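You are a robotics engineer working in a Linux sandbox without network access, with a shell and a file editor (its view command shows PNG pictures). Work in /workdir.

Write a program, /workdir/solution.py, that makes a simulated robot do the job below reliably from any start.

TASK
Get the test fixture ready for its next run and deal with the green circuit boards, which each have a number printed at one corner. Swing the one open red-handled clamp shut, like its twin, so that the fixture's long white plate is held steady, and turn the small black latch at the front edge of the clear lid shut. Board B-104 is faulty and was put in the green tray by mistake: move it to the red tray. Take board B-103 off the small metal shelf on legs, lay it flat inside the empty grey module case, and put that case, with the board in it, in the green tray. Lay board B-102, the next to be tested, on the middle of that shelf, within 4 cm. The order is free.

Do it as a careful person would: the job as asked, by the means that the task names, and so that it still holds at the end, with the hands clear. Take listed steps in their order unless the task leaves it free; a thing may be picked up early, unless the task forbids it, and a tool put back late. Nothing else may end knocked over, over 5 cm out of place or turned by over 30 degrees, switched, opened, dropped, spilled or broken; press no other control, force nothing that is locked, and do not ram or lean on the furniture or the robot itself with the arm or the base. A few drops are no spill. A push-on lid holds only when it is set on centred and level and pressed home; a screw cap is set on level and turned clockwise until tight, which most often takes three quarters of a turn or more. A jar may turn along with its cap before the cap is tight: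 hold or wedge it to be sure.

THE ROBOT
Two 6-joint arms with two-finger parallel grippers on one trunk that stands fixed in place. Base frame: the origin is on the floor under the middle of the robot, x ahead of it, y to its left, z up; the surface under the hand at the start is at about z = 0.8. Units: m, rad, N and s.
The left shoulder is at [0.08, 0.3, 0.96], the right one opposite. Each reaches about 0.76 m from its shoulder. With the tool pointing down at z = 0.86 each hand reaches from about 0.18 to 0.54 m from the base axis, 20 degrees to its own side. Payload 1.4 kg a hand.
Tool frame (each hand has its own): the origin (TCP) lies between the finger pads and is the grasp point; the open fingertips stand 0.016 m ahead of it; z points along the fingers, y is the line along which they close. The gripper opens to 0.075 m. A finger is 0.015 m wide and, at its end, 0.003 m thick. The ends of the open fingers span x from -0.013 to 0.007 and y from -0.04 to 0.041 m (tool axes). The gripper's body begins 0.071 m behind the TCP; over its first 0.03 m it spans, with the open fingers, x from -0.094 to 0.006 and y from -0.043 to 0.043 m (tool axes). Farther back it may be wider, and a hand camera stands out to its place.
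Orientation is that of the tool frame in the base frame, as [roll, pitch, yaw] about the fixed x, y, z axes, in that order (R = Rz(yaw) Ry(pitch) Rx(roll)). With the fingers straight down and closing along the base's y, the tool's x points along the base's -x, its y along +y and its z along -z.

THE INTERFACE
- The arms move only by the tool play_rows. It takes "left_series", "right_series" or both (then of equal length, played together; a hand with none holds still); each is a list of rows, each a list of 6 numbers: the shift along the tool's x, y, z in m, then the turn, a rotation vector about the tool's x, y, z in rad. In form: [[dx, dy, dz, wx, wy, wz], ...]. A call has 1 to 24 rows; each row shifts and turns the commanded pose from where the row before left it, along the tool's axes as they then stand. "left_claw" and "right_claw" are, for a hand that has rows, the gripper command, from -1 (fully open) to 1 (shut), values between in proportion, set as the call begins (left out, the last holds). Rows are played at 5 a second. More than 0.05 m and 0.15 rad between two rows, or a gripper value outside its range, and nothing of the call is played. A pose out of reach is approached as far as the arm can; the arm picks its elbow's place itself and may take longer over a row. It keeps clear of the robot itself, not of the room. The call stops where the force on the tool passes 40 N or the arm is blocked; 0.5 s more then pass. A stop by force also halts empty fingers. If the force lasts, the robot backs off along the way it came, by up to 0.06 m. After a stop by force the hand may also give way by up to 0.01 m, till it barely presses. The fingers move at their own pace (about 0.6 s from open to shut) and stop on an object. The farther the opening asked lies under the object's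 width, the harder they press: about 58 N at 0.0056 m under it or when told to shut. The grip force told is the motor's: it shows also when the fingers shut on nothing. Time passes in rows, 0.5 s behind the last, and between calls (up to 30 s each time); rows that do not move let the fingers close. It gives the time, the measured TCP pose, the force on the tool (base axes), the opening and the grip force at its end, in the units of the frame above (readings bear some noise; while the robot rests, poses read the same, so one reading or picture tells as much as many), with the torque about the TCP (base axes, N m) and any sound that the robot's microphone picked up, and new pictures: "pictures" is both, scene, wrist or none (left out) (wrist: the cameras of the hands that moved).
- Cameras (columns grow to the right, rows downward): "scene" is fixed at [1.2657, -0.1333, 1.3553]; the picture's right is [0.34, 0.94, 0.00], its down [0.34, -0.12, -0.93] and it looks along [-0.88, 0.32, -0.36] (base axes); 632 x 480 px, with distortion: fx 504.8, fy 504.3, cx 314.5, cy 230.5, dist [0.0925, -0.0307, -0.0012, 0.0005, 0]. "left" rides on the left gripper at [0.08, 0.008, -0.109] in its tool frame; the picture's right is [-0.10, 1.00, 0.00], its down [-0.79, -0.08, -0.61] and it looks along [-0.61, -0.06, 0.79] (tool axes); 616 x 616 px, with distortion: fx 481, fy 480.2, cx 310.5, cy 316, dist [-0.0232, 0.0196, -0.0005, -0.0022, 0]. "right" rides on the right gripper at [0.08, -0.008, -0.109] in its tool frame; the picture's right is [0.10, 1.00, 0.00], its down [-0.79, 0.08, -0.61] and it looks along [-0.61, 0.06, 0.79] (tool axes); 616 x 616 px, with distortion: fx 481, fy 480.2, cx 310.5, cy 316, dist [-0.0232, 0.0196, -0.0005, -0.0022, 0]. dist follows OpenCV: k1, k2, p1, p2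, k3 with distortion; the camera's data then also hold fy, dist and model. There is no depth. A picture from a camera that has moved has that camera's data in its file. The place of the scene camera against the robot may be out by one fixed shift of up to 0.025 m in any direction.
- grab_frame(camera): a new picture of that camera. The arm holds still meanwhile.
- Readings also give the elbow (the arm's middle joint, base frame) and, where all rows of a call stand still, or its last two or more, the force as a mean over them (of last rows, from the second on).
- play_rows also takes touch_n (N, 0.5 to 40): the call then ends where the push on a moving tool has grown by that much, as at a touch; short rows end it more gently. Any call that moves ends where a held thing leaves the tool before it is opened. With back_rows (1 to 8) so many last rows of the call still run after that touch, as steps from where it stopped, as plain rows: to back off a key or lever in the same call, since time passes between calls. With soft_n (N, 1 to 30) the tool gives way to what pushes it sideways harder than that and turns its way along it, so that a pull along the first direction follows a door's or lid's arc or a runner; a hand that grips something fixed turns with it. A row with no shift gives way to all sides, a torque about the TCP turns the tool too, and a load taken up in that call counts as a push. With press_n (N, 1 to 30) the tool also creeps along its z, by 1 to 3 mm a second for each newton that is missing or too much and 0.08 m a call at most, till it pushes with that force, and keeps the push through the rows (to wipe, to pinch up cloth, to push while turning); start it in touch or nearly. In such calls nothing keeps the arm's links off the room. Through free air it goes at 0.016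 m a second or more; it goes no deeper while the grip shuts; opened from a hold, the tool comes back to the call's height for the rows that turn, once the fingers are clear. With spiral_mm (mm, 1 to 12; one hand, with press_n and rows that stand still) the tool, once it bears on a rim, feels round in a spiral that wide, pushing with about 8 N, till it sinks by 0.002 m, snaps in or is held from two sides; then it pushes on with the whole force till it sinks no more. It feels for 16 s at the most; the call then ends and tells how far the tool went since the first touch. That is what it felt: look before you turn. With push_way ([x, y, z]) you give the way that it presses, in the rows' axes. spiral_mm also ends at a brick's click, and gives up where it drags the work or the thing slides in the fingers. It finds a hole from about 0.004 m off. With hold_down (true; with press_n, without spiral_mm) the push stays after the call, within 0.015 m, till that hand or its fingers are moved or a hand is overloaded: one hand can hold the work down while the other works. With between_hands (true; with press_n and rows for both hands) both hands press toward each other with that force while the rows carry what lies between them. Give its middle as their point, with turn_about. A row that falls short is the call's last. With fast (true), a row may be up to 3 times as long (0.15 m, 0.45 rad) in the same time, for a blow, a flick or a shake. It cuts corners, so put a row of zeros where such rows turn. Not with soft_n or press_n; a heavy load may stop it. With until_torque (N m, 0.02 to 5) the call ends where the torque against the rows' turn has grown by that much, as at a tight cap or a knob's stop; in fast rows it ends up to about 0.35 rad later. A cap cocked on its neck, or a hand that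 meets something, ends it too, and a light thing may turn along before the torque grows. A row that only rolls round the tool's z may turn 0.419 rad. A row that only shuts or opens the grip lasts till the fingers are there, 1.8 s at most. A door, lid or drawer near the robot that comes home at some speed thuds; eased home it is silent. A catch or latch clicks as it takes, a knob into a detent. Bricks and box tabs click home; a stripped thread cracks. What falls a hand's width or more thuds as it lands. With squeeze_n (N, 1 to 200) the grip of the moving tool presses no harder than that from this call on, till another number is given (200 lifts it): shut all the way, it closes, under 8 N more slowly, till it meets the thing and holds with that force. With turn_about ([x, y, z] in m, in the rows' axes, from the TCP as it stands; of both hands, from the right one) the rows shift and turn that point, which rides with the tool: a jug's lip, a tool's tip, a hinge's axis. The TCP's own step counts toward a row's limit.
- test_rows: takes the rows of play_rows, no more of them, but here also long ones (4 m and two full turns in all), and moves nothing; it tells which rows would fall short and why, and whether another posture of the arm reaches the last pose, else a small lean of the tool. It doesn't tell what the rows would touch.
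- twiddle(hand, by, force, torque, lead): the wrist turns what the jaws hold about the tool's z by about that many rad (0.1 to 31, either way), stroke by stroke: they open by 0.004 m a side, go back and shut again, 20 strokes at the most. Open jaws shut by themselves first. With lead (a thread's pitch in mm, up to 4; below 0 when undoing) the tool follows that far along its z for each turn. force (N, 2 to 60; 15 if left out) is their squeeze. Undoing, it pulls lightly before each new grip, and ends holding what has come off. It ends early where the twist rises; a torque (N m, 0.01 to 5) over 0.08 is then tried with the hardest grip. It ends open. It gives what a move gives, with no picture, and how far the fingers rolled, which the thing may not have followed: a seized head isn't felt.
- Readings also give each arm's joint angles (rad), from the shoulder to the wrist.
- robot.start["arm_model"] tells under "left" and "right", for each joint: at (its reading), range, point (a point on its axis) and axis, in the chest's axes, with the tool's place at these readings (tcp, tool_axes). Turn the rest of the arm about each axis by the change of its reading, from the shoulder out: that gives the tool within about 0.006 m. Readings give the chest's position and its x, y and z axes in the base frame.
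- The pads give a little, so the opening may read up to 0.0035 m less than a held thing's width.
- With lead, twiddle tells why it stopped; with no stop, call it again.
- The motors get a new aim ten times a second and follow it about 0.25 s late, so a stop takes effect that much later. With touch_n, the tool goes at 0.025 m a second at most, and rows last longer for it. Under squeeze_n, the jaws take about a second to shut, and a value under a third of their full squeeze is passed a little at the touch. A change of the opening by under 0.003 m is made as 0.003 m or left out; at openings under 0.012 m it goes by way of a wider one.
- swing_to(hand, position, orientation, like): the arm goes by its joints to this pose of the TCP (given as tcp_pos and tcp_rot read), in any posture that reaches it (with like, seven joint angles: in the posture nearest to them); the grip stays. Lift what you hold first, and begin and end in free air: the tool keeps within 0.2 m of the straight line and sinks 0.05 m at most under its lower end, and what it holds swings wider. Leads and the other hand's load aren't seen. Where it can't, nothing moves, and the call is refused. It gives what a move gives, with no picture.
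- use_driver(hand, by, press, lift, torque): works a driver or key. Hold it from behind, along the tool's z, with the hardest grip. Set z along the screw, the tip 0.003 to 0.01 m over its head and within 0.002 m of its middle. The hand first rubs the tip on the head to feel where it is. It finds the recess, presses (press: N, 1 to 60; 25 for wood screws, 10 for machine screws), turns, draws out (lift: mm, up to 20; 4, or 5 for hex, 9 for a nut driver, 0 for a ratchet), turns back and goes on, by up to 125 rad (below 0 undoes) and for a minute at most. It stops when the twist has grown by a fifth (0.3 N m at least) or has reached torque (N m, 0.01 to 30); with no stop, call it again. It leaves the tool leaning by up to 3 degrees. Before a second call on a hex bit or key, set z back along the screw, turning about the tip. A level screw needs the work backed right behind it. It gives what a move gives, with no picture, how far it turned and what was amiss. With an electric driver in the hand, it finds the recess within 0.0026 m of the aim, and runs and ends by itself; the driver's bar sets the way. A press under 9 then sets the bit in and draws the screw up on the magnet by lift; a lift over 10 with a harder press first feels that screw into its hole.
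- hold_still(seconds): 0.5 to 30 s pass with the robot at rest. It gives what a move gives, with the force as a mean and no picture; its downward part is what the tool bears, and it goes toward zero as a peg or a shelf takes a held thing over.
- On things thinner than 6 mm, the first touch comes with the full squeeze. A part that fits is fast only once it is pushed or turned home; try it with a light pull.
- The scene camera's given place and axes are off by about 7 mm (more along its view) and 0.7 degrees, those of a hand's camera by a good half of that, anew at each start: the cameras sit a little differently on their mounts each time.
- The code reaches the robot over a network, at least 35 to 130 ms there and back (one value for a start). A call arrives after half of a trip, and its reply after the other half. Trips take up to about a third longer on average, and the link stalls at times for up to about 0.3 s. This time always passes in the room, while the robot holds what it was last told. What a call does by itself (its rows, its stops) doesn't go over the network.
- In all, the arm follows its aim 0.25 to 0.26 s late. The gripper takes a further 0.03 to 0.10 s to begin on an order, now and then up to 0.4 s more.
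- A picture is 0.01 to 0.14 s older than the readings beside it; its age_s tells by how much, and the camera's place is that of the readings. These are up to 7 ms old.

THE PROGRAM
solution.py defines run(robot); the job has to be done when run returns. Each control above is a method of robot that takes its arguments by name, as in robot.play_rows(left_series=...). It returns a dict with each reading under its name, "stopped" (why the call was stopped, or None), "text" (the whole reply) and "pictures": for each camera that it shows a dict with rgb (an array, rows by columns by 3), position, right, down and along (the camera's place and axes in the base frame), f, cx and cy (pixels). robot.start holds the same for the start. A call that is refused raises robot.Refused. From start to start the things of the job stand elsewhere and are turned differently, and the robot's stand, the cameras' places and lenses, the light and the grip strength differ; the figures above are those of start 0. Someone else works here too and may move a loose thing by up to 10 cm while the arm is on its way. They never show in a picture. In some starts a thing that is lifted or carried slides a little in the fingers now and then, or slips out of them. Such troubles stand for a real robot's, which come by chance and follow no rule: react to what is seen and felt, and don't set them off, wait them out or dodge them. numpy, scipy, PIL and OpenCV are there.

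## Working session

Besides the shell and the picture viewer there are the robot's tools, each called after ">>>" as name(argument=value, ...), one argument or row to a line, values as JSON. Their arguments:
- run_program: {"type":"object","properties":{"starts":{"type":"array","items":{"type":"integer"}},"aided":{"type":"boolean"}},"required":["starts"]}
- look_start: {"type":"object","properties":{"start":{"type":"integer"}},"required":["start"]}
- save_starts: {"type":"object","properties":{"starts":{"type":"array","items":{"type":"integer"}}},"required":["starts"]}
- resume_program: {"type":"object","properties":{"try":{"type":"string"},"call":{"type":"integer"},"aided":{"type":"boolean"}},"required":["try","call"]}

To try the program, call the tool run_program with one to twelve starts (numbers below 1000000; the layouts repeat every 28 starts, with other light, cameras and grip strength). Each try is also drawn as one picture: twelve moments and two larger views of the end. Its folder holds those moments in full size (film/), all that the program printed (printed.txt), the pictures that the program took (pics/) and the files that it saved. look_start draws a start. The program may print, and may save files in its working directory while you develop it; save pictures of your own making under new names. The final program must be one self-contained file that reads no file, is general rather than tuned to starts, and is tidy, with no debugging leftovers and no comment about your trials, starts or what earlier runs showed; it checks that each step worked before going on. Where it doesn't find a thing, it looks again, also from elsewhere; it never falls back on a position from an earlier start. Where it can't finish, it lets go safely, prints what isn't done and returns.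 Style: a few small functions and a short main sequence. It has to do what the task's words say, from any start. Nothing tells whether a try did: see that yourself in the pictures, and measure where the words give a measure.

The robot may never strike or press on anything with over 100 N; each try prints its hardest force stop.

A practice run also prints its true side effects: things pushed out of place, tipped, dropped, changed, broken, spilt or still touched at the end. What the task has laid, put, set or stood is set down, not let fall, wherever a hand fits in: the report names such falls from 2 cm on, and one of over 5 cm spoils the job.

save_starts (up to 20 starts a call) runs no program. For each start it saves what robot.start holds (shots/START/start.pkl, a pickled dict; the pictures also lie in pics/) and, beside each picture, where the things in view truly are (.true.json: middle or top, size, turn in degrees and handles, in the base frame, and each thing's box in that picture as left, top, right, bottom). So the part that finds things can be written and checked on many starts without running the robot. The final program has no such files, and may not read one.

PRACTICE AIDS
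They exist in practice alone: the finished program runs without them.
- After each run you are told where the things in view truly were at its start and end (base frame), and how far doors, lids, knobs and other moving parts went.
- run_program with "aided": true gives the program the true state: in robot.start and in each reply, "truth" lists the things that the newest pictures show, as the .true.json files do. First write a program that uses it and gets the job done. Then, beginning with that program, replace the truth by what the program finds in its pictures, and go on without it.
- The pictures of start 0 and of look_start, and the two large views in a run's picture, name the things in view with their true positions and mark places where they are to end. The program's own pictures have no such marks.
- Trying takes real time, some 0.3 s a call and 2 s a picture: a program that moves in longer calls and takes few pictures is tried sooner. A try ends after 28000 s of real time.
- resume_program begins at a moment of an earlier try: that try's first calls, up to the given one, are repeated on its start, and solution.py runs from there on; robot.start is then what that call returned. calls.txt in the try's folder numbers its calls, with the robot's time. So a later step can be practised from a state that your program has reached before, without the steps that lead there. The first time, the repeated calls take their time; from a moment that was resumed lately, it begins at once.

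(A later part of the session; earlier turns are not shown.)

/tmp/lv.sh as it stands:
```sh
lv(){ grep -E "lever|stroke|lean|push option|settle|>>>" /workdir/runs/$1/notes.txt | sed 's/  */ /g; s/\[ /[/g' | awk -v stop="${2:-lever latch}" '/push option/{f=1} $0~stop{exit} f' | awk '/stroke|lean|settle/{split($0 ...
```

```bash
cd /workdir; . /tmp/lv.sh; lv 039_start262 | cut -c1-520; grep -A12 STOPPED runs/039_start262/notes.txt | cut -c1-140 | head -8; grep -h MOVED runs/0[1-9]*/notes.txt | sed 's/\[ */[/g; s/^\[[0-9]*\] MOVED //' | awk -F'[][]' '{n=split($2,a," "); d=sqrt(a[1]^2+a[2]^2); if(d>25) c[$1]++} END{for(k in c) print k,c[k]}'
```

```text
[160] push option left 7.63 [12 78 -105 0] [5 4 4 3] [11 25 13] [6 4 6 7]
[167] lever clamp 0.658 58 [-2 0 -3] #57 TRUE 58 err [-1 1 -2]
[168] push option left 6.44 [12 78 -105 0] [8 7 4 4 ] [11 26 13] [6 4 3 4]
[170] lever clamp 0.276 58 [4 -7 4] #58 TRUE 58 err [3 -6 2 ]
[170] push option left 8.16 [12 78 -105 0] [4 4 3 3] [11 25 13] [6 6 9 10]
[173]se[-0 -0 0] st[1 0 0] st[10 -0 -1] st[11 -3 -1] st[1 -1 -1] st[-31 1 0] st[-14 -7 1] st[-14 -12 2] st[-19 2 -0] le[-16 -0 -0] 
>>> clamp: stopped in row 7 (left hand): the arm was blocked (hand on something outside); the commanded pose is now the measu
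[184] push option left 8.16 [12 78 -105 0] [4 4 3 3] [11 25 13] [6 6 9 10]
[190] lever clamp 0.706 2 [0 1 -2] #61 TRUE 1 err [1 3 -1]
[190] push option left 5.62 [-18 96 60 11] [6 6 6 5] [18 12 11] [2 2 2 2]
[192] lever clamp 0.579 2 [2 -0 2 ] #62 TRUE 1 err [3 3 0]
[192] push option left 6.67 [-18 96 60 11] [4 4 4 4 ] [18 13 11] [2 2 2 3]
[195]se[1 0 4] se[0 -1 -5] se[0 -0 -6] se[-0 -2 -2] st[5 -1 -0] st[5 -3 0 ] le[4 -7 0] le[2 -9 1] le[2 -9 1]CLICK le[3 -13 1]CLICK se[-0 -10 -3] se[-0 -9 -5] se[-2 -9 -21] se[-1 -6 3] se[-0 -2 -1] 
[212] lever clamp 0.59 -2 [1 1 2] #63 TRUE -0 err [4 4 3]
[212] push option right 3.44 [30 72 -30 0] [44 68 82 82] [5 16 28 ] [7 0 0 0 ]
[183] STOPPED time: 354.7
left_tcp_pos: [0.8244, 0.1945, 0.9997]
left_tcp_rot: [-1.715, -0.214, -1.447]
left_wrist_force: [-0.3, 0.3, 0.0]
left_mean force: [0.65, 2.0, 5.7]
left_ft_torque: [-0.03, -0.11, 0.07]
left_finger_gap: 0.0
left_gripper_force: 44.1
B-103  44
B-104  7
B-102  9
```

```bash
cd /workdir; ls; wc -l src/*.py; cat build.py
```

```text
__pycache__
build.py
dev
pics
py
runs
shots
solution.py
solution_ok036.py.bak
src
src_v1
src_v2
src_v3
src_v4
src_v5
src_v6
src_v7
start0
tbl.py
v
   68 src/p0.py
  230 src/p1.py
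  160 src/p2.py
  136 src/p3.py
  105 src/p4.py
  156 src/p5.py
  271 src/p6.py
  172 src/p7.py
   33 src/p8.py
 1331 total
"""build.py [dev files...]: joins src/p*.py into solution.py; with dev files, keeps #DEV lines and appends them."""
import sys,glob,re
dev=sys.argv[1:]; out=[]
for f in sorted(glob.glob('/workdir/src/p?.py'))+[f'/workdir/dev/{d}.py' for d in dev]:
    L=[l for l in open(f).read().split('\n') if not re.match(r'from (p\d|u) import \*',l) and (dev or not l.rstrip().endswith('#DEV'))]
    out.append('\n'.join(L).strip('\n'))
open('/workdir/solution.py','w').write('\n\n\n'.join(out)+'\n')
import py_compile; py_compile.compile('/workdir/solution.py',doraise=True); print(sum(o.count('\n')+3 for o in out),'lines')
```

```bash
cd /workdir; cat src/p7.py src/p8.py
```

```text
from p6 import *

Design = namedtuple("Design", "frame open key spheres contact flare corner surplus lean")
LEVERS = {"clamp": Design(shift(.19, .131, -.061) @ turn(1, -90 * DEG), 58 * DEG, (4, -4, 0, 0),
                          [(55, -10.2, 0, 1), (55, 0.2, 0, 1), (55, -5, -4, 1), (55, -5, 4, 1), (84.3, -5, 0, 8.3)],
                          (73, 3.3, 0), 13, (93, 4), 0.015, 0.055),
          "latch": Design(shift(.0875, -.28, -.021) @ turn(2, np.pi), 90 * DEG, (-0.6, -0.6, -0.6, 1.2),
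                          [(x, y, z, 2.2) for x in (-3.6, 20.3) for y in (-.5, .5) for z in (-3.3, 3.3)],
                          (18, 2.7, -5), 0, (23, 5.5), 0, 0.02)}
CIRCLE = turn(2, np.arange(0, 360, 15) * DEG)[:, :3, 0]
GAP = 0.008


def outline_kernel(points):
    """A filter for the contrast across the hull of points (px from its middle)."""
    mask = cv2.fillConvexPoly(np.zeros((483, 483), np.float32), cv2.convexHull(np.int32(48 * points + 16 * 241)), 1, shift=4)
    mask = cv2.resize(mask, (161, 161), interpolation=cv2.INTER_AREA)
    kernel = mask - cv2.GaussianBlur(mask, (0, 0), 3)
    return 2 * kernel / abs(kernel).sum()


class Lever:
    """A handle that turns about its frame's z axis and is shut at the angle zero."""

    def __init__(self, world, name):
        self.world, self.name, self.design = world, name, LEVERS[name]
        self.angle, self.surplus, self.pushed, self.watcher, self.failed = self.design.open, self.design.surplus, False, None, []

    @property
    def frame(self):
        return self.world.station() @ self.design.frame

    def match(self, pic, slack):
        """Score, angle and shift (camera frame) that lay the grip's outline best on the picture."""
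        key = np.clip(pic.rgb / pic.white @ self.design.key[:3] + self.design.key[3], 0, 1).astype(np.float32)
        spheres, found = np.divide(self.design.spheres, 1000), []
        angles, twists = (np.arange(-4 * DEG, self.design.open + 0.1, 2 * DEG), [0]) if self.pushed else ([self.angle], (-0.06, 0, 0.06))
        for angle, twist in product(angles, twists):
            centres = apply(inv(pic.camera()) @ self.frame @ turn(2, angle), spheres[:, :3])
            middle = centres.mean(0)
            window = cv2.getRectSubPix(key, (301, 301), tuple(pic.project(middle)))
            aside = np.moveaxis(np.mgrid[-70:71, -70:71][::-1], 0, -1) / np.diag(pic.K)[:2] * middle[2]
            for depth in np.linspace(-1.5, 1.5, 13) * slack:
                away = middle / norm(middle) * depth
                rim = pic.project(centres + away + CIRCLE[:, None] * spheres[:, 3:]).reshape(-1, 2) - pic.project(middle)
                score = cv2.matchTemplate(window, outline_kernel(rim @ turn(2, twist)[:2, :2]), cv2.TM_CCORR) - 0.015 * ((aside ** 2).sum(2) + depth ** 2) / slack ** 2
                found.append((score.max(), angle, away + (*aside.reshape(-1, 2)[score.argmax()], 0)))
        return max(found, key=lambda f: f[0])

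    def measure(self, arm):
        """Take a picture, and correct the lever's angle and the station's place, as this arm finds it."""
        pic = arm.picture()
        score, angle, offset = self.match(pic, 0.005 if arm is self.watcher else 0.01)
        note("lever", self.name, score, angle / DEG, pic.camera()[:3, :3] @ offset * 1000, lever_truth(self, pic, angle, offset))  #DEV
        if score < 0.25:
            raise Trouble("it is not to be seen")
        self.world.drift = self.world.drift + pic.camera()[:3, :3] @ offset
        self.angle, self.watcher = max(angle, 0), arm

    def pushing(self, arm, stances, angles, gap=0.):
        """For each stance and angle: the tool pose with the shut fingers a gap behind the grip, and how flawed (m) the touch is.

        A stance is the tool's azimuth, tilt and roll at the stop, and how much less it tilts for each radian that the lever is open.
        """
        (azimuth, tilt, roll, easing), angles = np.moveaxis(stances[..., None], -2, 0), np.array(angles)
        frames, (x, y, z), (end, top) = self.frame @ turn(2, angles), self.design.contact, self.design.corner
        local = at((0, 0, 0), inv(frames) @ aim(azimuth, tilt - easing * angles, roll))
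        finger = np.array(finger_points(0))[:, :3] - (0, 0, 16)
        points, tip = apply(local, finger), finger[:, 2] == 0
        x, z = x + self.design.flare * np.sin(angles), z - 1000 * self.surplus - points[..., tip, 2].min(-1)
        lead = np.where((points[..., 0] < end - x[:, None]) & (points[..., 2] < top - z[..., None]) | tip, points[..., 1], np.inf).min(-1)
        level = frames[:, :3, 1] * (1, 1, 0)
        behind = pose(level * (gap / (level ** 2).sum(1))[:, None])
        poses = behind @ frames @ at(np.stack([x + 0 * z, y - lead, z], -1) / 1000, local) @ shift(z=-0.016)
        short = np.clip(0.004 - arm.solve(poses)[1], 0, self.surplus)
        return pose(short[..., None] * self.frame[:3, 2]) @ poses, short + (points[..., tip, 1].min(-1) - lead) / 1000

    def behind(self, arm, stance, angle, gap=GAP):
        return self.pushing(arm, stance, [angle], gap)[0][0]


def drawn_back(T):
    return T @ shift(-0.015, 0, -0.07)


def plan_push(lever, arms):
    """The arm and stance that push the lever best, and the angle as far as which they reach."""
    grid = np.array(list(product(np.arange(-42, 43, 6) * DEG, np.arange(30, 97, 6) * DEG, np.arange(-105, 106, 15) * DEG, (0, 0.1, 0.2))))
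    angles, world, options = np.linspace(lever.angle, 0, 6), lever.world, []
    for arm, batch in product(arms, np.array_split(grid, 15)):
        stances = batch + (bearing(arm, lever.frame[:3, 3]), 0, 0, 0)
        poses, flaw = lever.pushing(arm, stances, np.r_[angles[0], angles, 0], np.r_[GAP, 0 * angles, -lever.design.surplus / 2])
        (q, reach), room = arm.solve(poses), world.obstacles(arm, lever.name).room(arm, poses, 0, sag=0.008)
        fine = np.logical_and.accumulate((room > 0.001) & (world.obstacles(arm).room(arm, drawn_back(poses[:, :1]), 0) > MARGIN), 1)
        cost = np.where(fine, 0.08 / (reach.clip(0) + 0.008) + 0.02 / np.minimum(room, 0.02) + 350 * flaw, 35).mean(1)
        cost += 3 * poses[:, -1, :3, 2] @ lever.frame[:3, 2] + 0.2 * norm(q[:, 0] - arm.q, axis=1)
        cost += sum(penalty * (norm(stances - stance, axis=1) < 0.4) for stance, penalty in lever.failed)
        best = cost.argmin()
        options.append((cost[best], arm, stances[best], angles[fine[best, 1:-1]]))
        plan_push.dbg = [*getattr(plan_push, 'dbg', [])[:len(options) - 1], (arm.side, cost[best], batch[best] / DEG, reach[best, [0, 3, 6, 7]] * 1000, np.maximum(room[best, [0, 3, 6]] * 1000, -99), flaw[best, [0, 3, 6, 7]] * 1000)]  #DEV
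    [note("push option", *min((d for d in plan_push.dbg if d[0] == a.side), key=lambda d: d[1])) for a in arms]  #DEV
    _, arm, stance, reached = min(options, key=lambda option: option[0])
    if len(reached) < 2:
        raise Trouble("it is out of reach")
    return arm, stance, reached[-1]


def push(arm, lever, stance, end):
    """Lead the shut fingers along the lever's arc, as far as the angle end."""
    for T in lever.pushing(arm, stance, np.linspace(lever.angle, end, 2 + int((lever.angle - end) / 0.15)))[0]:
        arm.go(T, 0.006)
        note("stroke", (T - arm.tool())[:3, 3] @ lever.frame[:3, :3] * 1000, arm.clicks)  #DEV
        if (arm.tool() - T)[:3, 3] @ lever.frame[:3, 1] > 0.016:
            lever.failed.append((stance, 2))
            raise Trouble("something holds the hand back")


def press_home(arm, lever, stance, clicks):
    """Lean on the lever at its stop; returns whether that stop is felt. If not, aim deeper next time."""
    lean = 0
    for gap in -0.004, -0.008, -0.011, *[-0.014] * 6:
        T, enough = lever.behind(arm, stance, 0, gap), lever.design.lean * (0.2 if arm.clicks > clicks else 1)
        arm.go(T, 0.006)
        lean += max((arm.tool() - T)[:3, 3] @ lever.frame[:3, 1], 0)
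        note("lean", (T - arm.tool())[:3, 3] @ lever.frame[:3, :3] * 1000, lean * 1000, LAST['reply'][arm.side + '_wrist_force'] @ lever.frame[:3, :3], arm.clicks - clicks)  #DEV
        if lean > enough:
            return True
    lever.failed.append((stance, 0.5))
    lever.surplus = min(1.4 * lever.surplus, 0.03)
    return False


def stroke(world, arm, lever):
    """Come up behind the lever, push it and draw back; returns the signs that it is home: a firm stop, and a click."""
    arm.open_to(0)
    world.travel(arm, drawn_back(lever.behind(arm, plan_push(lever, [arm])[1], lever.angle)))
    lever.measure(arm)
    _, stance, end = plan_push(lever, [arm])
    world.travel(arm, drawn_back(lever.behind(arm, stance, lever.angle)))
    clicks, lever.pushed = arm.clicks, True
    try:
        arm.settle(lever.behind(arm, stance, lever.angle), 0.002)
        push(arm, lever, stance, end)
        clear = lever.behind(arm, stance, end)
        firm = not end and press_home(arm, lever, stance, clicks)
        arm.settle(clear, 0.004, 6)
    finally:
        arm.go(drawn_back(arm.tool()), 0.012)
    return firm + (arm.clicks > clicks)


def shut(world, name):
    """Push a lever until it is heard or felt, and also seen, to be at its stop."""
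    lever, signs, done = Lever(world, name), 0, False
    for attempt in range(8):
        try:
            arm = plan_push(lever, world.arms)[0]
            if arm is not lever.watcher:
                world.calibrate_on_shelf(arm)
                grip = apply(lever.frame @ turn(2, lever.angle), np.divide(lever.design.contact, 1000))
                world.travel(arm, best_view(arm, grip, 0.25, world.obstacles(arm), 0.5 * (attempt % 3 - 1) * (attempt > 0))[1])
                lever.measure(arm)
            signs += stroke(world, arm, lever)
            lever.measure(arm)
            done = lever.angle < 7 * DEG and signs + (lever.angle < 3 * DEG) >= (3 if attempt < 3 else 2)
        except Trouble as trouble:
            print(f"{name}: {trouble}")
            lever.watcher = None
        if done:
            break
    world.drift = np.zeros(3)
    return done
from p7 import *


def get_bearings(world):
    for shifted in (0, 9, -9, 4):
        try:
            world.survey(shifted)
            note({n: t.pose[:3, 3] * 1000 for n, t in world.things.items()})  #DEV
            return True
        except Trouble as trouble:
            print(trouble)
    return False


def sort_boards(world):
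    """See to B-104, B-103 and the case; what is seen to be in its place stays untouched."""
    world.seen = {}
    rejected, filled = bring(world, "B-104", "red tray", TRAY_FLOOR @ YAWS, 0.03), fill_case(world)
    return {"B-104 in the red tray": rejected, "B-103 in the case": filled, "the case in the green tray": rejected and filled and stow_case(world)}


def run(robot):
    world = World(robot)
    if not get_bearings(world):
        return print("Not done: the whole job.")
    ready_case(world)
    sort_boards(world)
    done = {f"the {name} shut": shut(world, name) for name in LEVERS}
    done.update(sort_boards(world))
    done["B-102 on the shelf"] = done["B-103 in the case"] and bring(world, "B-102", "shelf", YAWS, 0.02)
    with suppress(Trouble):
        world.travel(world.busy[0], home(world.busy[0]))
    print("All done." if all(done.values()) else "Not done: " + ", ".join(step for step in done if not done[step]) + ".")
```

```bash
cd /workdir; cat src/p0.py src/p2.py src/p5.py
```

```text
"""Readies the test fixture (clamp and latch) and sorts the circuit boards.

The things are found by fitting their edges in the pictures of the hands' cameras; the same fits calibrate the arms.
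The fixture's parts are sought from the shelf, which is fixed beside it. Poses are 4 x 4 transforms in m.
"""
from collections import Counter, namedtuple
from contextlib import suppress
from functools import cache
from itertools import accumulate, product

import cv2
import numpy as np
from scipy.optimize import least_squares
from scipy.sparse.csgraph import dijkstra
from scipy.spatial.transform import Rotation

inv = np.linalg.inv
norm = np.linalg.norm
DEG = np.pi / 180


class Trouble(Exception):
    """A step didn't work out; it may be tried again."""


def pose(xyz=(0, 0, 0), rot=None):
    """Homogeneous transform(s) from position(s) and rotation vector(s)."""
    xyz, rot = np.broadcast_arrays(np.asarray(xyz, float), np.zeros(3) if rot is None else rot)
    T = np.zeros(xyz.shape[:-1] + (4, 4))
    T[..., :3, :3] = Rotation.from_rotvec(rot.reshape(-1, 3).copy()).as_matrix().reshape(xyz.shape + (3,))
    T[..., :3, 3], T[..., 3, 3] = xyz, 1
    return T


def turn(axis, angle):
    """Turn(s) about the x, y or z axis (0, 1, 2)."""
    i, j = (axis + 1) % 3, (axis + 2) % 3
    T = np.tile(np.eye(4), np.shape(angle) + (1, 1))
    T[..., i, i] = T[..., j, j] = np.cos(angle)
    T[..., j, i], T[..., i, j] = np.sin(angle), -np.sin(angle)
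    return T


def shift(x=0., y=0., z=0.):
    T = np.eye(4)
    T[:3, 3] = x, y, z
    return T


def six(T):
    """Position and rotation vector of a transform."""
    rot = Rotation.from_matrix(T[..., :3, :3].reshape(-1, 3, 3)).as_rotvec()
    return np.concatenate([T[..., :3, 3], rot.reshape(T.shape[:-2] + (3,))], -1)


def apply(T, points):
    return np.asarray(points, float) @ np.swapaxes(T[..., :3, :3], -1, -2) + (T[..., None, :3, 3] if T.ndim > 2 else T[:3, 3])


def aim(azimuth, tilt, roll=0.):
    """Tool orientation: leaning from straight down by tilt toward azimuth, rolled about the fingers."""
    return turn(2, azimuth) @ turn(1, np.pi - np.asarray(tilt)) @ turn(2, roll)


def at(xyz, T):
    T = np.array(T)
    T[..., :3, 3] = xyz
    return T
from p1 import *

ERRORS = np.array([.01, .02, .02, .04, .04, .04, .01, .005, .005, .005, .02, .002, .002, .002, .003, .007, .007, .007])
BACKLASH = np.array([.002, 0, 0, 0, .0014, 0])
FRICTION, FRICTION_PER_M = np.array([.0035, .002, .006, .003, .005, .005]), np.array([0, .02, 0, 0, 0, 0])
LEAST_BEND = 0.26


class Arm:
    """One arm: its kinematics, corrected by the errors found so far, and its moves.

    Joints: azimuth, three pitches, wrist yaw, roll. Errors: joint offsets, base shift and turn, hand shift, camera turn.
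    While a nearly straight elbow moves, the hand strays from its readings; so it is kept a little bent, and slowed down.
    """

    def __init__(self, robot, side):
        self.robot, self.side, self.errors, self.lag = robot, side, np.zeros(len(ERRORS)), np.zeros(6)
        self.held, self.clicks = None, 0
        model, chest, real = robot.start["arm_model"][side], robot.start["chest position"], [0, 1, 3, 4, 5, 6]
        p, axis = np.array(model["point"])[real] + chest, np.array(model["axis"])[real]
        s = np.sign(axis[0, 2])
        self.sign, self.zero = np.array([s, 1, 1, 1, s, s]), np.array([0, 0, 0, 0, np.pi / 2, 0])
        self.limits = np.sort((np.array(model["range"])[real] - self.zero[:, None]) * self.sign[:, None])
        wrist, q = p[5] + axis[5] * ((p[4] - p[5]) @ axis[5]), self.angles(model["at"])
        self.base = np.r_[p[0, :2], p[1, 2]]
        self.length = [norm(b - a) for a, b in zip([self.base, *p[1:4]], [*p[1:4], wrist])]
        self.bend = q[1] + q[2] - np.arccos((p[3, 2] - p[2, 2]) / self.length[2])
        self.hand = shift(*np.array(model["tool_axes"]) @ (np.add(model["tcp"], chest) - wrist))
        self.q = self.angles(robot.start[side + "_joint angles"])
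        self.read(robot.start)
        data = robot.start["pictures"][side]
        axes = Rotation.from_matrix(np.c_[data["right"], data["down"], data["along"]])
        self.mount = inv(self.tool()) @ pose(data["position"], axes.as_rotvec())

    def angles(self, reading):
        return (np.array(reading)[[0, 1, 3, 4, 5, 6]] - self.zero) * self.sign

    def read(self, reply):
        motors = self.angles(reply[self.side + "_joint angles"])
        self.q, self.gap = np.clip(self.q, motors - BACKLASH, motors + BACKLASH), reply[self.side + "_finger_gap"]

    def frames(self, q, errors=None):
        """Frames of elbow, wrist pitch, wrist centre and tool at these joint readings."""
        errors, (l0, l1, l2, l3) = self.errors if errors is None else errors, self.length
        q = np.moveaxis(q + errors[..., :6], -1, 0)
        shoulder = pose(self.base + errors[..., 6:9], errors[..., 9:12]) @ turn(2, q[0]) @ shift(x=l0) @ turn(1, q[1])
        elbow = shoulder @ shift(z=l1) @ turn(1, q[2] - self.bend)
        pitch = elbow @ shift(z=l2) @ turn(1, q[3] + self.bend)
        wrist = pitch @ shift(z=l3) @ turn(0, q[4])
        return elbow, pitch, wrist, wrist @ turn(2, q[5]) @ self.hand @ pose(errors[..., 12:15])

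    def tool(self):
        return self.frames(self.q)[-1]

    def lens(self, errors=None):
        """The camera in the tool's frame."""
        return pose(rot=(self.errors if errors is None else errors)[..., 15:]) @ self.mount

    def camera(self, q, errors=None):
        return self.frames(q, errors)[-1] @ self.lens(errors)

    def solve(self, T):
        """Joint readings for tool pose(s), and the reach in m that is left (below zero: can't be reached)."""
        l0, l1, l2, l3 = self.length
        T = inv(pose(self.base + self.errors[6:9], self.errors[9:12])) @ T @ inv(self.hand @ pose(self.errors[12:15]))
        w = T[..., :3, 3]
        azimuth = np.arctan2(w[..., 1], w[..., 0])
        R = turn(2, -azimuth) @ T
        pitch = np.arctan2(R[..., 0, 2], R[..., 2, 2]) % (2 * np.pi)
        r, z = np.hypot(w[..., 0], w[..., 1]) - l0 - l3 * np.sin(pitch), w[..., 2] - l3 * np.cos(pitch)
        d = np.hypot(r, z)
        elbow = np.arccos(np.clip((d * d - l1 * l1 - l2 * l2) / (2 * l1 * l2), -1, np.cos(LEAST_BEND)))
        upper = np.arctan2(r, z) - np.arctan2(l2 * np.sin(elbow), l1 + l2 * np.cos(elbow))
        q = np.stack([azimuth, upper, elbow + self.bend, pitch - upper - elbow - self.bend,
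                      -np.arcsin(np.clip(R[..., 1, 2], -1, 1)), np.arctan2(R[..., 1, 0], R[..., 1, 1])], -1) - self.errors[:6]
        play = np.minimum(q - self.limits[:, 0], self.limits[:, 1] - q).min(-1)
        return q, np.minimum(l1 + l2 - d, 0.1 * play)

    def between(self, A, B, step=0.03):
        """Poses from A to B, on an arc about the shoulder and turning evenly."""
        ends = np.array([A, B])[:, :3, 3] - self.base
        ends = np.c_[np.arctan2(ends[:, 1], ends[:, 0]), np.hypot(ends[:, 0], ends[:, 1]), ends[:, 2]]
        start = turn(2, -ends[0, 0]) @ A
        rot, way = six(inv(start) @ turn(2, -ends[1, 0]) @ B)[3:], ends[1] - ends[0]
        rows = int(max(norm(way * (ends[:, 1].max(), 1, 1)), 0.25 * (norm(rot) + abs(way[0]))) / step) + 1
        t = np.arange(1, rows + 1)[:, None] / rows
        azimuth, r, z = (ends[0] + t * way).T
        return at(self.base + np.c_[r * np.cos(azimuth), r * np.sin(azimuth), z], turn(2, azimuth) @ start @ pose(rot=t * rot))

    def play(self, rows, **options):
        try:
            reply = self.robot.play_rows(**{self.side + "_series": np.asarray(rows).tolist()}, **options)
        except self.robot.Refused as refusal:
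            raise Trouble(refusal)
        self.read(reply)
        self.clicks += "click" in reply["text"]
        return reply

    def paced(self, poses):
        """The joint readings along the poses, with more rows the straighter the elbow is."""
        q = np.vstack([self.q, self.solve(poses)[0]])
        rows = 1 + 7 * abs(np.diff(1 / np.maximum(q[:, 2] - self.bend, LEAST_BEND)))
        return np.concatenate([np.linspace(a, b, int(n) + 1)[1:] for a, b, n in zip(q, q[1:], rows)])

    def follow(self, poses, **options):
        """Move through the poses, each joint aimed ahead by as much as its friction holds it back."""
        def ahead(lag, dq):
            return np.where(abs(dq) > 0.004 / len(path), np.sign(dq) * np.maximum(band, lag * np.sign(dq)), lag)

        joints, friction = self.paced(poses), FRICTION + FRICTION_PER_M * norm(poses[-1, :2, 3] - self.base[:2])
        for part in np.array_split(joints, (len(joints) + 21) // 22):
            path = np.vstack([self.q, part])
            band, most = BACKLASH + friction * (1 if len(part) > 1 else 0.65), friction + 0.007
            aims = path + list(accumulate(np.diff(path, axis=0), ahead, initial=self.lag.clip(-most, most)))
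            aims[0] = self.q + self.lag
            rows = six(inv(self.frames(aims[:-1], 0 * ERRORS)[-1]) @ self.frames(aims[1:], 0 * ERRORS)[-1])
            parts = np.maximum(norm(rows[:, :3], axis=1) / 0.049, norm(rows[:, 3:], axis=1) / 0.149)
            reply = self.play(np.vstack([rows / np.maximum(parts, 1)[:, None], np.zeros((2, 6))]), **options)
            stopped = reply["stopped"] or "out of reach" in reply["text"] and "the arm fell short"
            trace(self, path, aims, stopped)  #DEV
            self.lag = (aims[-1] - self.q).clip(-most, most) * (not stopped)
            if stopped:
                raise Trouble(stopped)

    def go(self, T, step=0.03, **options):
        self.follow(self.between(self.tool(), T, step), **options)

    def settle(self, T, tolerance, tries=4):
        """Go slowly to T and correct for what friction leaves; returns how far off the tool stays."""
        for _ in range(tries):
            self.go(T, 0.006)
            note("settle", (self.tool() - T)[:3, 3] * 1000, six(inv(T) @ self.tool())[3:] / DEG)  #DEV
            if alike(self.tool(), T, tolerance, 0.015):
                break
        return norm((self.tool() - T)[:3, 3])

    def open_to(self, gap):
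        """Open or shut the fingers; a gap of zero grips."""
        if abs(gap - self.gap) > 0.002:
            self.play(np.zeros((5, 6)), **{self.side + "_claw": float(np.clip(1 - gap / 0.0375, -1, 1))})

    def picture(self):
        return Picture(self.robot.grab_frame(camera=self.side)["pictures"][self.side], self)

    def find_fingertips(self, pics):
        """Shift the camera's mount so that the open fingertips lie where the pictures show them."""
        brightest, seen = np.max([pic.rgb.mean(2) for pic in pics], 0), []
        tips = apply(inv(self.mount), [(0.006, side * (self.gap / 2 + 0.0015), 0.016) for side in (-1, 1)])
        for u, v in pics[0].project(tips).astype(int):
            window = brightest[v - 45:v + 70, u - 45:u + 45]
            dark = window < (np.percentile(window[-20:], 10) + np.median(window[:20])) / 2
            labels = cv2.connectedComponents(dark.astype(np.uint8))[1]
            rows, columns = np.nonzero(labels == np.bincount(labels[-1], dark[-1]).argmax())
            top = rows < rows.min() + 6
            seen.append((u - 45 + columns[top].mean(), v - 48.2 + rows[top].mean()))
        fit = least_squares(lambda t: (pics[0].project(tips - t) - seen).ravel(), np.zeros(3))
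        if np.abs(fit.fun).max() < 3 and norm(fit.x) < 0.025:
            self.mount = self.mount @ shift(*fit.x)
        for pic in pics:
            pic.mask_hand()
from p4 import *

SURVEY = [(-15, .16, 1.02, 12), (20, .16, 1.02, 12), (55, .16, 1.02, 12), (55, .2, 1.07, 21), (25, .2, 1.07, 21),
          (-5, .2, 1.07, 21), (0, .22, 1.12, 31), (35, .22, 1.12, 31), (30, .35, 1.18, 40), (0, .35, 1.18, 40)]
TRAY_FLOOR = shift(z=0.0034)


def polar(arm, inward, r, z, tilt):
    azimuth = -np.sign(arm.base[1]) * inward * DEG
    return at((arm.base[0] + r * np.cos(azimuth), arm.base[1] + r * np.sin(azimuth), z), aim(azimuth, tilt * DEG))


def home(arm):
    return polar(arm, -35, 0.2, 1.03, 15)


def best_view(arm, point, distance, obstacles, aside=0.):
    """The cost of the best tool pose that has the point in clear sight, and that pose."""
    swing, tilt, far = (grid.ravel() for grid in np.meshgrid(np.arange(-90, 91, 15) * DEG, np.arange(0, 61, 10) * DEG, (0.85, 1, 1.2, 1.45)))
    poses = at(point, aim(bearing(arm, point) + swing, tilt)) @ pose(-apply(arm.lens(), np.outer(far * distance, (0, -0.28, 1))))
    sight = (poses @ arm.lens())[:, :3, 3] - point
    reach = arm.solve(poses)[1]
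    cost = 3 * abs(far - 1) + 0.5 * (swing - aside) ** 2 + 2 * tilt ** 2 + 0.005 / reach.clip(0.005)
    clear = obstacles.distance(point + sight[:, None] * np.linspace(0.3, 1, 8)[:, None]).min(1) > 0.025
    cost[~clear | (obstacles.room(arm, poses, arm.gap) < 2 * MARGIN) | (reach < 0.005)] = np.inf
    return cost.min(), poses[cost.argmin()]


class World:
    """What is known of the things around the robot, and the arms that move among them."""

    def __init__(self, robot):
        self.arms, self.things = [Arm(robot, side) for side in ("left", "right")], {}
        self.sightings, self.seen, self.busy, self.drift = [], {}, self.arms, np.zeros(3)
        self.pic, self.chance = None, np.random.default_rng(0)

    def station(self):
        """The frame of the fixed things: the shelf's, shifted by what a hand finds at the fixture."""
        return pose(self.drift) @ self.things["shelf"].pose

    def obstacles(self, arm, without=None):
        """All that the arm must keep clear of, while the other arm is at home."""
        other, = (other for other in self.arms if other is not arm)
        fixed = STATION + [box for name, box in LEVER_BOXES.items() if name != without]
        station = (self.station(), fixed) if "shelf" in self.things else (np.eye(4), UNEXPLORED)
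        parked = pose(other.base, (0, 0, bearing(other, home(other)[:3, 3]))), [(-130, 290, -70, 70, 40, 400)]
        return Obstacles([(frame, np.divide(boxes, 1000)) for frame, boxes in ((np.eye(4), ROOM), station, parked)]
                         + [(thing.pose, thing.shape.boxes) for name, thing in self.things.items() if name != without])

    def travel(self, arm, goal):
        """Send the other arm home, then take this one to the goal."""
        for mover, target in [(other, home(other)) for other in self.busy if other is not arm] + [(arm, goal)]:
            legs = route(mover, target, self.obstacles(mover))
            if legs is None:
                raise Trouble("no free way")
            for leg in legs:
                mover.go(leg)
        self.busy = [arm]

    def look_round(self, shifted=0.):
        """A round of pictures by both hands."""
        pics = []
        for arm in self.arms:
            arm.open_to(0.075)
            for inward, *view in SURVEY:
                self.travel(arm, polar(arm, inward + shifted, *view))
                pics.append(arm.picture())
        return pics

    def views(self, arm, things, sides):
        """Pictures from each side of whichever of the things the arm sees best."""
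        for aside in sides:
            cost, view = min((best_view(arm, thing.pose[:3, 3], 0.3, self.obstacles(arm), aside) for thing in things), key=lambda v: v[0])
            if np.isfinite(cost):
                self.travel(arm, view)
                yield arm.picture()

    def calibrate_on_shelf(self, arm):
        """Make sure of an arm's calibration near the fixture."""
        shelf, self.drift = self.things["shelf"], np.zeros(3)
        for pic in self.views(arm, [shelf], (-0.6, 0.6)):
            guess = inv(pic.camera()) @ shelf.pose
            fits = [fit_near(pic, shelf, self.things.values()), *search(pic, SHELF, SHELF_TOP, [WIDE])]
            fits = [fit._replace(pose=SHELF.nearest_twin(fit.pose, guess)) for fit in fits if fit.score > 0.45]
            self.sightings += [sighting(pic, shelf, fit) for fit in fits if alike(fit.pose, guess, 0.05, 0.15)][:1]
            note("shelf view", *fits, *[(pic.camera() @ fit.pose - shelf.pose)[:3, 3] * 1000 for fit in fits])  #DEV
            calibrate(self.sightings, (100, 30, 10, 4, 3))

    def survey(self, shifted):
        """Calibrate the arms and find the things of the job."""
        pics, things = self.look_round(shifted), {}
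        for arm in self.arms:
            arm.find_fingertips([pic for pic in pics if pic.arm is arm])
        sightings = calibrate_on_boards(pics)
        for arm in self.arms[::-1] if sightings else ():
            pics += self.views(arm, {s.thing for s in sightings}, (0, -0.7, 0.7)[:max(0, 6 - sum(s.arm is arm for s in sightings))])
        self.sightings = calibrate_on_boards(pics)
        for name, shape, z in (("shelf", SHELF, SHELF_TOP), ("green tray", GREEN_TRAY, TABLE), ("red tray", RED_TRAY, TABLE), ("case", CASE, TABLE)):
            places = locate(pics, shape, z)
            if not places:
                raise Trouble(f"the {name} was not found")
            things[name] = Thing(shape, shape.nearest_twin(places[0], np.eye(4)))
        things["B-104"], things["B-103"] = Thing(BOARD, things["green tray"].pose @ TRAY_FLOOR), Thing(BOARD, things["shelf"].pose)
        elsewhere = Obstacles([(things["shelf"].pose, np.divide(STATION, 1000)), (things["green tray"].pose, [centred(.085, .075, -.02, .02)])])
        loose = [s.thing.pose for s in self.sightings if elsewhere.distance(s.thing.pose[:3, 3]) > 0]
        if not loose:
            raise Trouble("B-102 was not found")
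        self.things = {**things, "B-102": Thing(BOARD, levelled(min(loose, key=lambda T: norm(T[:2, 3])), TABLE))}

    def look(self, arm, wanted=None):
        """Take a picture and learn from it; returns whether it shows the wanted thing, which is also sought around its last place."""
        self.pic = pic = arm.picture()
        things = list(self.things.values())
        if arm.held and not arm.held.grip.edge_on:
            fit = fit_held(pic)
            note("held", fit, *([] if fit.pose is None else [(arm.lens() @ fit.pose - arm.held.pose)[:3, 3] * 1000]))  #DEV
            arm.held.pose = arm.lens() @ fit.pose if fit.score else arm.held.pose
        fits = {name: (best_fit if name == wanted else fit_near)(pic, thing, things) for name, thing in self.things.items()}
        fits = {name: fit for name, fit in fits.items() if fit.score > 0.4 and fit.share > 0.3 or fit.score and name == wanted}
        self.sightings += [sighting(pic, self.things[name], fit) for name, fit in fits.items()
                           if alike(pic.camera() @ fit.pose, self.things[name].pose, 0.02, 0.1)]
        calibrate(self.sightings, (10, 4, 3))
        self.seen = {name: levelled(pic.camera() @ fit.pose, TABLE if self.things[name].shape.rough else None) for name, fit in fits.items()}
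        if wanted in fits and not alike(self.seen[wanted], self.things[wanted].pose, 0.004, 0.04):
            note("MOVED", wanted, (self.seen[wanted] - self.things[wanted].pose)[:3, 3] * 1000)  #DEV
            self.things[wanted] = Thing(self.things[wanted].shape, self.seen[wanted], 0.003)
            self.sightings.append(sighting(pic, self.things[wanted], fits[wanted]))
        report(self, pic, fits, wanted)  #DEV
        return wanted in fits

    def look_about(self, name):
        """Try for a good look at a thing, at its last place and then round about it."""
        thing = self.things[name]
        for x, y, aside in (0, 0, 0), (0, 0, 0.7), (-.08, 0, 0), (.08, 0, 0), (0, -.1, -0.4), (0, .1, 0.4):
            point, distance = thing.pose[:3, 3] + (x, y, 0), 0.19 + 1.7 * thing.shape.half[0]
            views = {arm: best_view(arm, point, distance, self.obstacles(arm), aside) for arm in self.arms}
            arm = min(views, key=lambda arm: views[arm][0] - 0.3 * (arm in self.busy))
            if np.isfinite(views[arm][0]):
                self.travel(arm, views[arm][1])
                if self.look(arm, name):
                    return True
        return False

    def find(self, name):
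        """Get a good look at a thing, searching the whole table if it isn't near its last place."""
        lost = self.things[name]
        if self.look_about(name):
            return
        others = [thing for thing in self.things.values() if thing is not lost]
        places = locate(self.look_round(self.chance.uniform(-10, 10)), lost.shape, TABLE + 0.002, others)
        for place in [T for T in places if unclaimed(T, lost, others) and alike(levelled(lost.pose, TABLE), T, 0.4, 4)][:2]:
            self.things[name] = Thing(lost.shape, place, 0.003)
            if self.look_about(name):
                return
        self.things[name] = lost
        raise Trouble(f"{name} was not found")
```

```bash
cd /workdir; cat src/p6.py
```

```text
from p5 import *

Grip = namedtuple("Grip", "pose width cost edge_on")
BOARD_GRIPS = [(10, -3, 4, 90, 45.8, 0), (5, 3.2, 4, 0, 58.2, 1)]
CASE_GRIPS = [(64, 0, 3, 0, 26, 0), (-50.6, 0, 6, 90, 3.2, 0.5)]
YAWS = turn(2, np.arange(0, 360, 15) * DEG)
SEATS = shift(z=0.0018) @ YAWS[::12]


@cache
def grips(shape):
    """Ways to hold the shape, from rows of: fingertips' x, y, z (mm), azimuth (degrees), width (mm), cost.

    Leaning far gives reach, but then the camera sees the load edge-on and can't tell its pose.
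    """
    def clear(grip):
        fingers = apply(grip.pose, np.array(finger_points(opening(grip)))[:, :3] / 1000)
        return Obstacles([(np.eye(4), shape.boxes)]).distance(fingers).min() > 0.0017

    return list(filter(clear, [
        Grip(shift(x / 1000, y / 1000, z / 1000 + 0.006 * abs(np.sin(tilt)) + 0.013 * max(tilt - 0.9, 0)) @ aim(azimuth * DEG + flip, tilt) @ shift(z=-0.016),
             width / 1000, cost + (tilt / 0.6) ** 2, tilt > 45 * DEG)
        for x, y, z, azimuth, width, cost in (BOARD_GRIPS if shape is BOARD else CASE_GRIPS)
        for flip in (0, np.pi) for tilt in np.arange(-20, 71, 10) * DEG]))


def walled(support):
    return support not in (None, "shelf")


def opening(grip):
    return grip.width + 0.014


def hover(T):
    return shift(z=0.03) @ T @ shift(z=-0.02)


def effort(arm, poses, gap, obstacles, slack=0.):
    """How awkward each tool pose is, coming from above; infinite where the hand can't get there."""
    reach = np.minimum(arm.solve(poses)[1], arm.solve(hover(poses))[1]) + slack
    cost, fine = np.full(reach.shape, np.inf), reach > 0.003
    fine[fine] = obstacles.room(arm, poses[fine], gap) + slack > 0.001
    room = obstacles.room(arm, hover(poses[fine]), gap) + slack
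    cost[fine] = np.where(room > 0.004, 0.02 / reach[fine] + 0.01 / np.clip(room, 0.004, 0.03), np.inf)
    return cost


def efforts(world, shape, places, without=None):
    """The effort for each arm, grip and place of the shape."""
    return np.array([[effort(arm, places @ grip.pose, opening(grip), obstacles) + grip.cost / 2 for grip in grips(shape)]
                     for arm, obstacles in ((arm, world.obstacles(arm, without)) for arm in world.arms)])


def spots(world, name, shape):
    """Free places to put a thing down for a while: on the table near both arms or, for a board, on the empty shelf."""
    others = [thing for other, thing in world.things.items() if other not in (name, "shelf")]
    taken = Obstacles([(thing.pose, np.c_[thing.shape.boxes.min((0, 2)), thing.shape.boxes.max((0, 2))]) for thing in others]
                      + [(world.station(), np.divide(STATION, 1000))])
    depths = world.station()[0, 3] + TABLE_EDGE + np.arange(0.05, 0.3, 0.025)
    places = np.array([shift(x, y, TABLE) @ yaw for x in depths for y in np.arange(-0.36, 0.37, 0.03) for yaw in YAWS[::2]])
    places = list(places[taken.distance(apply(places, shape.ends[:, 0])).min(1) > 0.015])
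    if shape is BOARD and all(thing.height < SHELF_TOP - 0.02 for thing in others):
        places += [levelled(world.station()) @ shift(-0.034, y) @ yaw for y in (-0.03, 0.03) for yaw in YAWS]
    return np.array(places)


def plan(world, name, support, goals, failed):
    """The arm and grip for the next move of a thing, unlike those that failed, and the spots to go by if it can't go straight to a goal."""
    thing = world.things[name]
    start, end = efforts(world, thing.shape, thing.pose[None])[..., 0], efforts(world, thing.shape, goals, name).min(-1)
    end[:, [grip.edge_on and walled(support) for grip in grips(thing.shape)]] += 6
    for arm, bad in failed:
        start[world.arms.index(arm)] += [0.7 * alike(grip.pose, bad.pose, 0.01, 0.2) + 0.5 * (grip is bad) for grip in grips(thing.shape)]
    rest = end
    if (start + end).min() > 6:
        places = spots(world, name, thing.shape)
        middle = efforts(world, thing.shape, places, name)
        detour = 0.5 + 1.5 * sum(norm(places[:, :3, 3] - T[:3, 3], axis=1) for T in (thing.pose, goals[0]))
        for _ in range(2):
            via = middle + detour + (middle + rest[..., None]).min((0, 1))
            rest = np.minimum(end, via.min(-1))
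    best = np.unravel_index((start + rest).argmin(), start.shape)
    plan.dbg = [start[best], rest[best], end[best]]  #DEV
    if np.isinf(start[best] + rest[best]):
        raise Trouble("no grip leads to its goal")
    return world.arms[best[0]], grips(thing.shape)[best[1]], places[via[best] < rest[best] + 0.3] if rest[best] < end[best] else None


class Load:
    """A thing in the hand, and its pose in the tool's frame."""

    def __init__(self, name, shape, where, grip):
        self.name, self.shape, self.grip = name, shape, grip
        self.pose = self.pinched(where)

    def pinched(self, T):
        """The pose next to T in which the thing sits centred and square between the pads."""
        return pose(*(six(T @ self.grip.pose) * (1, 0, 1, 0, 1, 0)).reshape(2, 3)) @ inv(self.grip.pose)


def grips_well(arm, grip):
    return max(grip.width - 0.0045, 0.0008) < arm.gap < grip.width + 0.002


def lift(arm):
    start = arm.tool()
    arm.follow(np.concatenate([arm.between(start, shift(z=0.02) @ start, 0.007), arm.between(shift(z=0.02) @ start, hover(start), 0.01)]))


def pick(world, arm, name, grip):
    """Take a thing up, from where a last look shows it."""
    arm.open_to(opening(grip))
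    world.travel(arm, hover(world.things[name].pose @ grip.pose))
    if not (world.look(arm, name) and alike(hover(world.seen[name] @ grip.pose), arm.tool(), 0.02, 0.2)):
        raise Trouble("it is no longer where it was")
    where = world.seen[name]
    arm.settle(shift(z=0.02) @ where @ grip.pose, 0.002)
    if arm.settle(where @ grip.pose, 0.0015, 2) > 0.005:
        raise Trouble("the fingers don't get down beside it")
    arm.open_to(0)
    note("gripped", arm.gap * 1000, grip.width * 1000)  #DEV
    if not grips_well(arm, grip):
        arm.open_to(opening(grip))
        raise Trouble("the grip missed")
    arm.held = Load(name, world.things.pop(name).shape, inv(arm.tool()) @ where, grip)
    lift(arm)
    world.look(arm)


def easiest(world, arm, goals):
    """The index of the goal for the held thing that the hand gets to best."""
    poses = goals @ inv(arm.held.pose)
    cost = effort(arm, poses, opening(arm.held.grip), world.obstacles(arm), 0.004)
    if np.isinf(cost.min()):
        raise Trouble("the goal is out of reach with this grip")
    return (cost + 0.1 * norm(arm.solve(poses)[0] - arm.q, axis=1)).argmin()


def sight_past_load(world, arm, support, near):
    """Look at the support from beside the pose near, where the load hides the least of it."""
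    def worth(T):
        seen = edges_in_view(world.pic, thing.shape, inv(T @ arm.lens()) @ thing.pose, blockers(world.pic, []))
        return min(seen[lengthwise].mean(), seen[~lengthwise].mean()) - norm((T - near)[:3, 3] * (1, 1, 3))

    thing, steps = world.things[support], (-0.06, -0.03, 0, 0.03, 0.06)
    lengthwise, poses = np.ptp(thing.shape.ends[..., 0], axis=1) > 0, pose(list(product(steps, steps, (0, 0.03, 0.06)))) @ near
    poses = poses[(world.obstacles(arm).room(arm, poses, arm.gap, arm.held) > MARGIN) & (arm.solve(poses)[1] > 0.003)]
    for view in sorted([near, *poses], key=worth)[::-4][:3]:
        note("vantage", (view - near)[:3, 3] * 1000, worth(view))  #DEV
        world.travel(arm, view)
        if world.look(arm, support):
            return
    raise Trouble(f"the {support} is no longer where it was")


def release(world, arm, z=None):
    held, arm.held = arm.held, None
    world.things[held.name] = Thing(held.shape, levelled(arm.tool() @ held.pose, z), 0.003)
    arm.open_to(opening(held.grip))
    lift(arm)
    world.look(arm, held.name)


def lower(world, arm, target):
    """Lower the load by short steps, which the joints follow best; returns how high above its target it comes to rest."""
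    for height in (0.025, 0.02, 0.016, 0.012, 0.006, -0.001):
        if height > 0.015:
            world.look(arm)
        arm.go(shift(z=height) @ target(), 0.006)
        note("lower", height, (arm.tool() - target())[:3, 3] * 1000, six(inv(target()) @ arm.tool())[3:] / DEG)  #DEV
        above = (arm.tool() - target())[2, 3]
        if above > height + 0.004 and height < 0.015:
            break
    return above


def place(world, arm, support, places):
    """Set the held thing down at one of the places, which are given in its support's frame (None: the base frame)."""
    def goals():
        return levelled(world.things[support].pose) @ places if support else places

    def target():
        return goals()[goal] @ inv(arm.held.pose)

    for attempt in range(5):
        goal = easiest(world, arm, goals())
        if walled(support):
            sight_past_load(world, arm, support, hover(target()))
            goal = easiest(world, arm, goals())
        world.travel(arm, hover(target()))
        if lower(world, arm, target) < (0.006 if support == "case" else 0.013 + 0.003 * attempt * arm.held.grip.edge_on):
            return release(world, arm)
        lift(arm)
    raise Trouble("it doesn't go down into its place")


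def recover(world):
    """After a trouble: note where a lost load fell, lift the hands clear, and set down what is still held."""
    world.seen = {}
    for arm in world.busy:
        if arm.held and not grips_well(arm, arm.held.grip):
            over_shelf = SHELF.half[0] > abs((inv(world.station()) @ arm.tool() @ arm.held.pose)[:2, 3]).max()
            release(world, arm, SHELF_TOP if over_shelf else TABLE)
        if world.obstacles(arm).room(arm, arm.tool()[None], arm.gap, arm.held)[0] < MARGIN:
            lift(arm)
        if arm.held:
            world.look(arm)
            place(world, arm, None, spots(world, arm.held.name, arm.held.shape))


def bring(world, name, support, places, tolerance):
    """Bring a thing to one of the places in its support's frame (None: the base frame), unless it is seen there."""
    troubled, failed = False, []
    for _ in range(14):
        try:
            if troubled:
                recover(world)
            for wanted in (support, name) if walled(support) else (name,):
                if wanted not in world.seen:
                    world.find(wanted)
            goals = world.things[support].pose @ places if support else places
            off = six(inv(goals) @ world.things[name].pose)
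            if ((norm(off[:, :2], axis=1) < tolerance) & (abs(off[:, 2]) < 0.004) & (abs(off[:, 5]) < 0.2)).any():
                return True
            arm, grip, between = plan(world, name, support, goals, failed[1:])
            failed.append((arm, grip))
            note("PLAN", name, arm.side, grip.width, np.arccos(-grip.pose[2, 2]) / DEG, between is not None, np.hstack(plan.dbg))  #DEV
            pick(world, arm, name, grip)
            place(world, arm, *((support, places) if between is None else (None, between)))
            troubled, failed = False, []
        except Trouble as trouble:
            print(f"{name}: {trouble}")
            troubled = True
    put_down_here(world)
    return False


def put_down_here(world):
    """The last resort for what a hand still holds: lower it until it touches, and let go."""
    for arm in (arm for arm in world.arms if arm.held):
        with suppress(Trouble):
            arm.go(shift(z=TABLE - (arm.tool() @ arm.held.pose)[2, 3]) @ arm.tool(), 0.005, touch_n=12)
        with suppress(Trouble):
            release(world, arm)


def ready_case(world):
    """Move the empty case to where a board goes in well, if it doesn't lie so."""
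    with suppress(Trouble):
        world.find("case")
    now = efforts(world, BOARD, world.things["case"].pose @ SEATS).min()
    note("case ease", now)  #DEV
    if now > 1.35:
        places = spots(world, "case", CASE)
        ease = np.min([efforts(world, BOARD, places @ seat, "case")[:, [grip.width < 0.05 for grip in grips(BOARD)]] for seat in SEATS], (0, 1, 2))
        ease += 1.5 * norm(places[:, :3, 3] - world.things["case"].pose[:3, 3], axis=1)
        bring(world, "case", None, places[ease < ease.min() + 0.15], 0.02)


def fill_case(world):
    return bring(world, "B-103", "case", SEATS, 0.005)


def stow_case(world):
    """Put the case in the green tray, with the board as a part of it on the way."""
    seat = inv(world.things["case"].pose) @ world.things.pop("B-103").pose
    world.things["case"].shape = FULL_CASE
    stowed = bring(world, "case", "green tray", TRAY_FLOOR @ YAWS[[0, 1, 2, 10, 11, 12, 13, 14, 22, 23]] @ shift(-0.006), 0.025)
    world.things["case"].shape, world.things["B-103"] = CASE, Thing(BOARD, world.things["case"].pose @ seat, 0.003)
    return stowed
```

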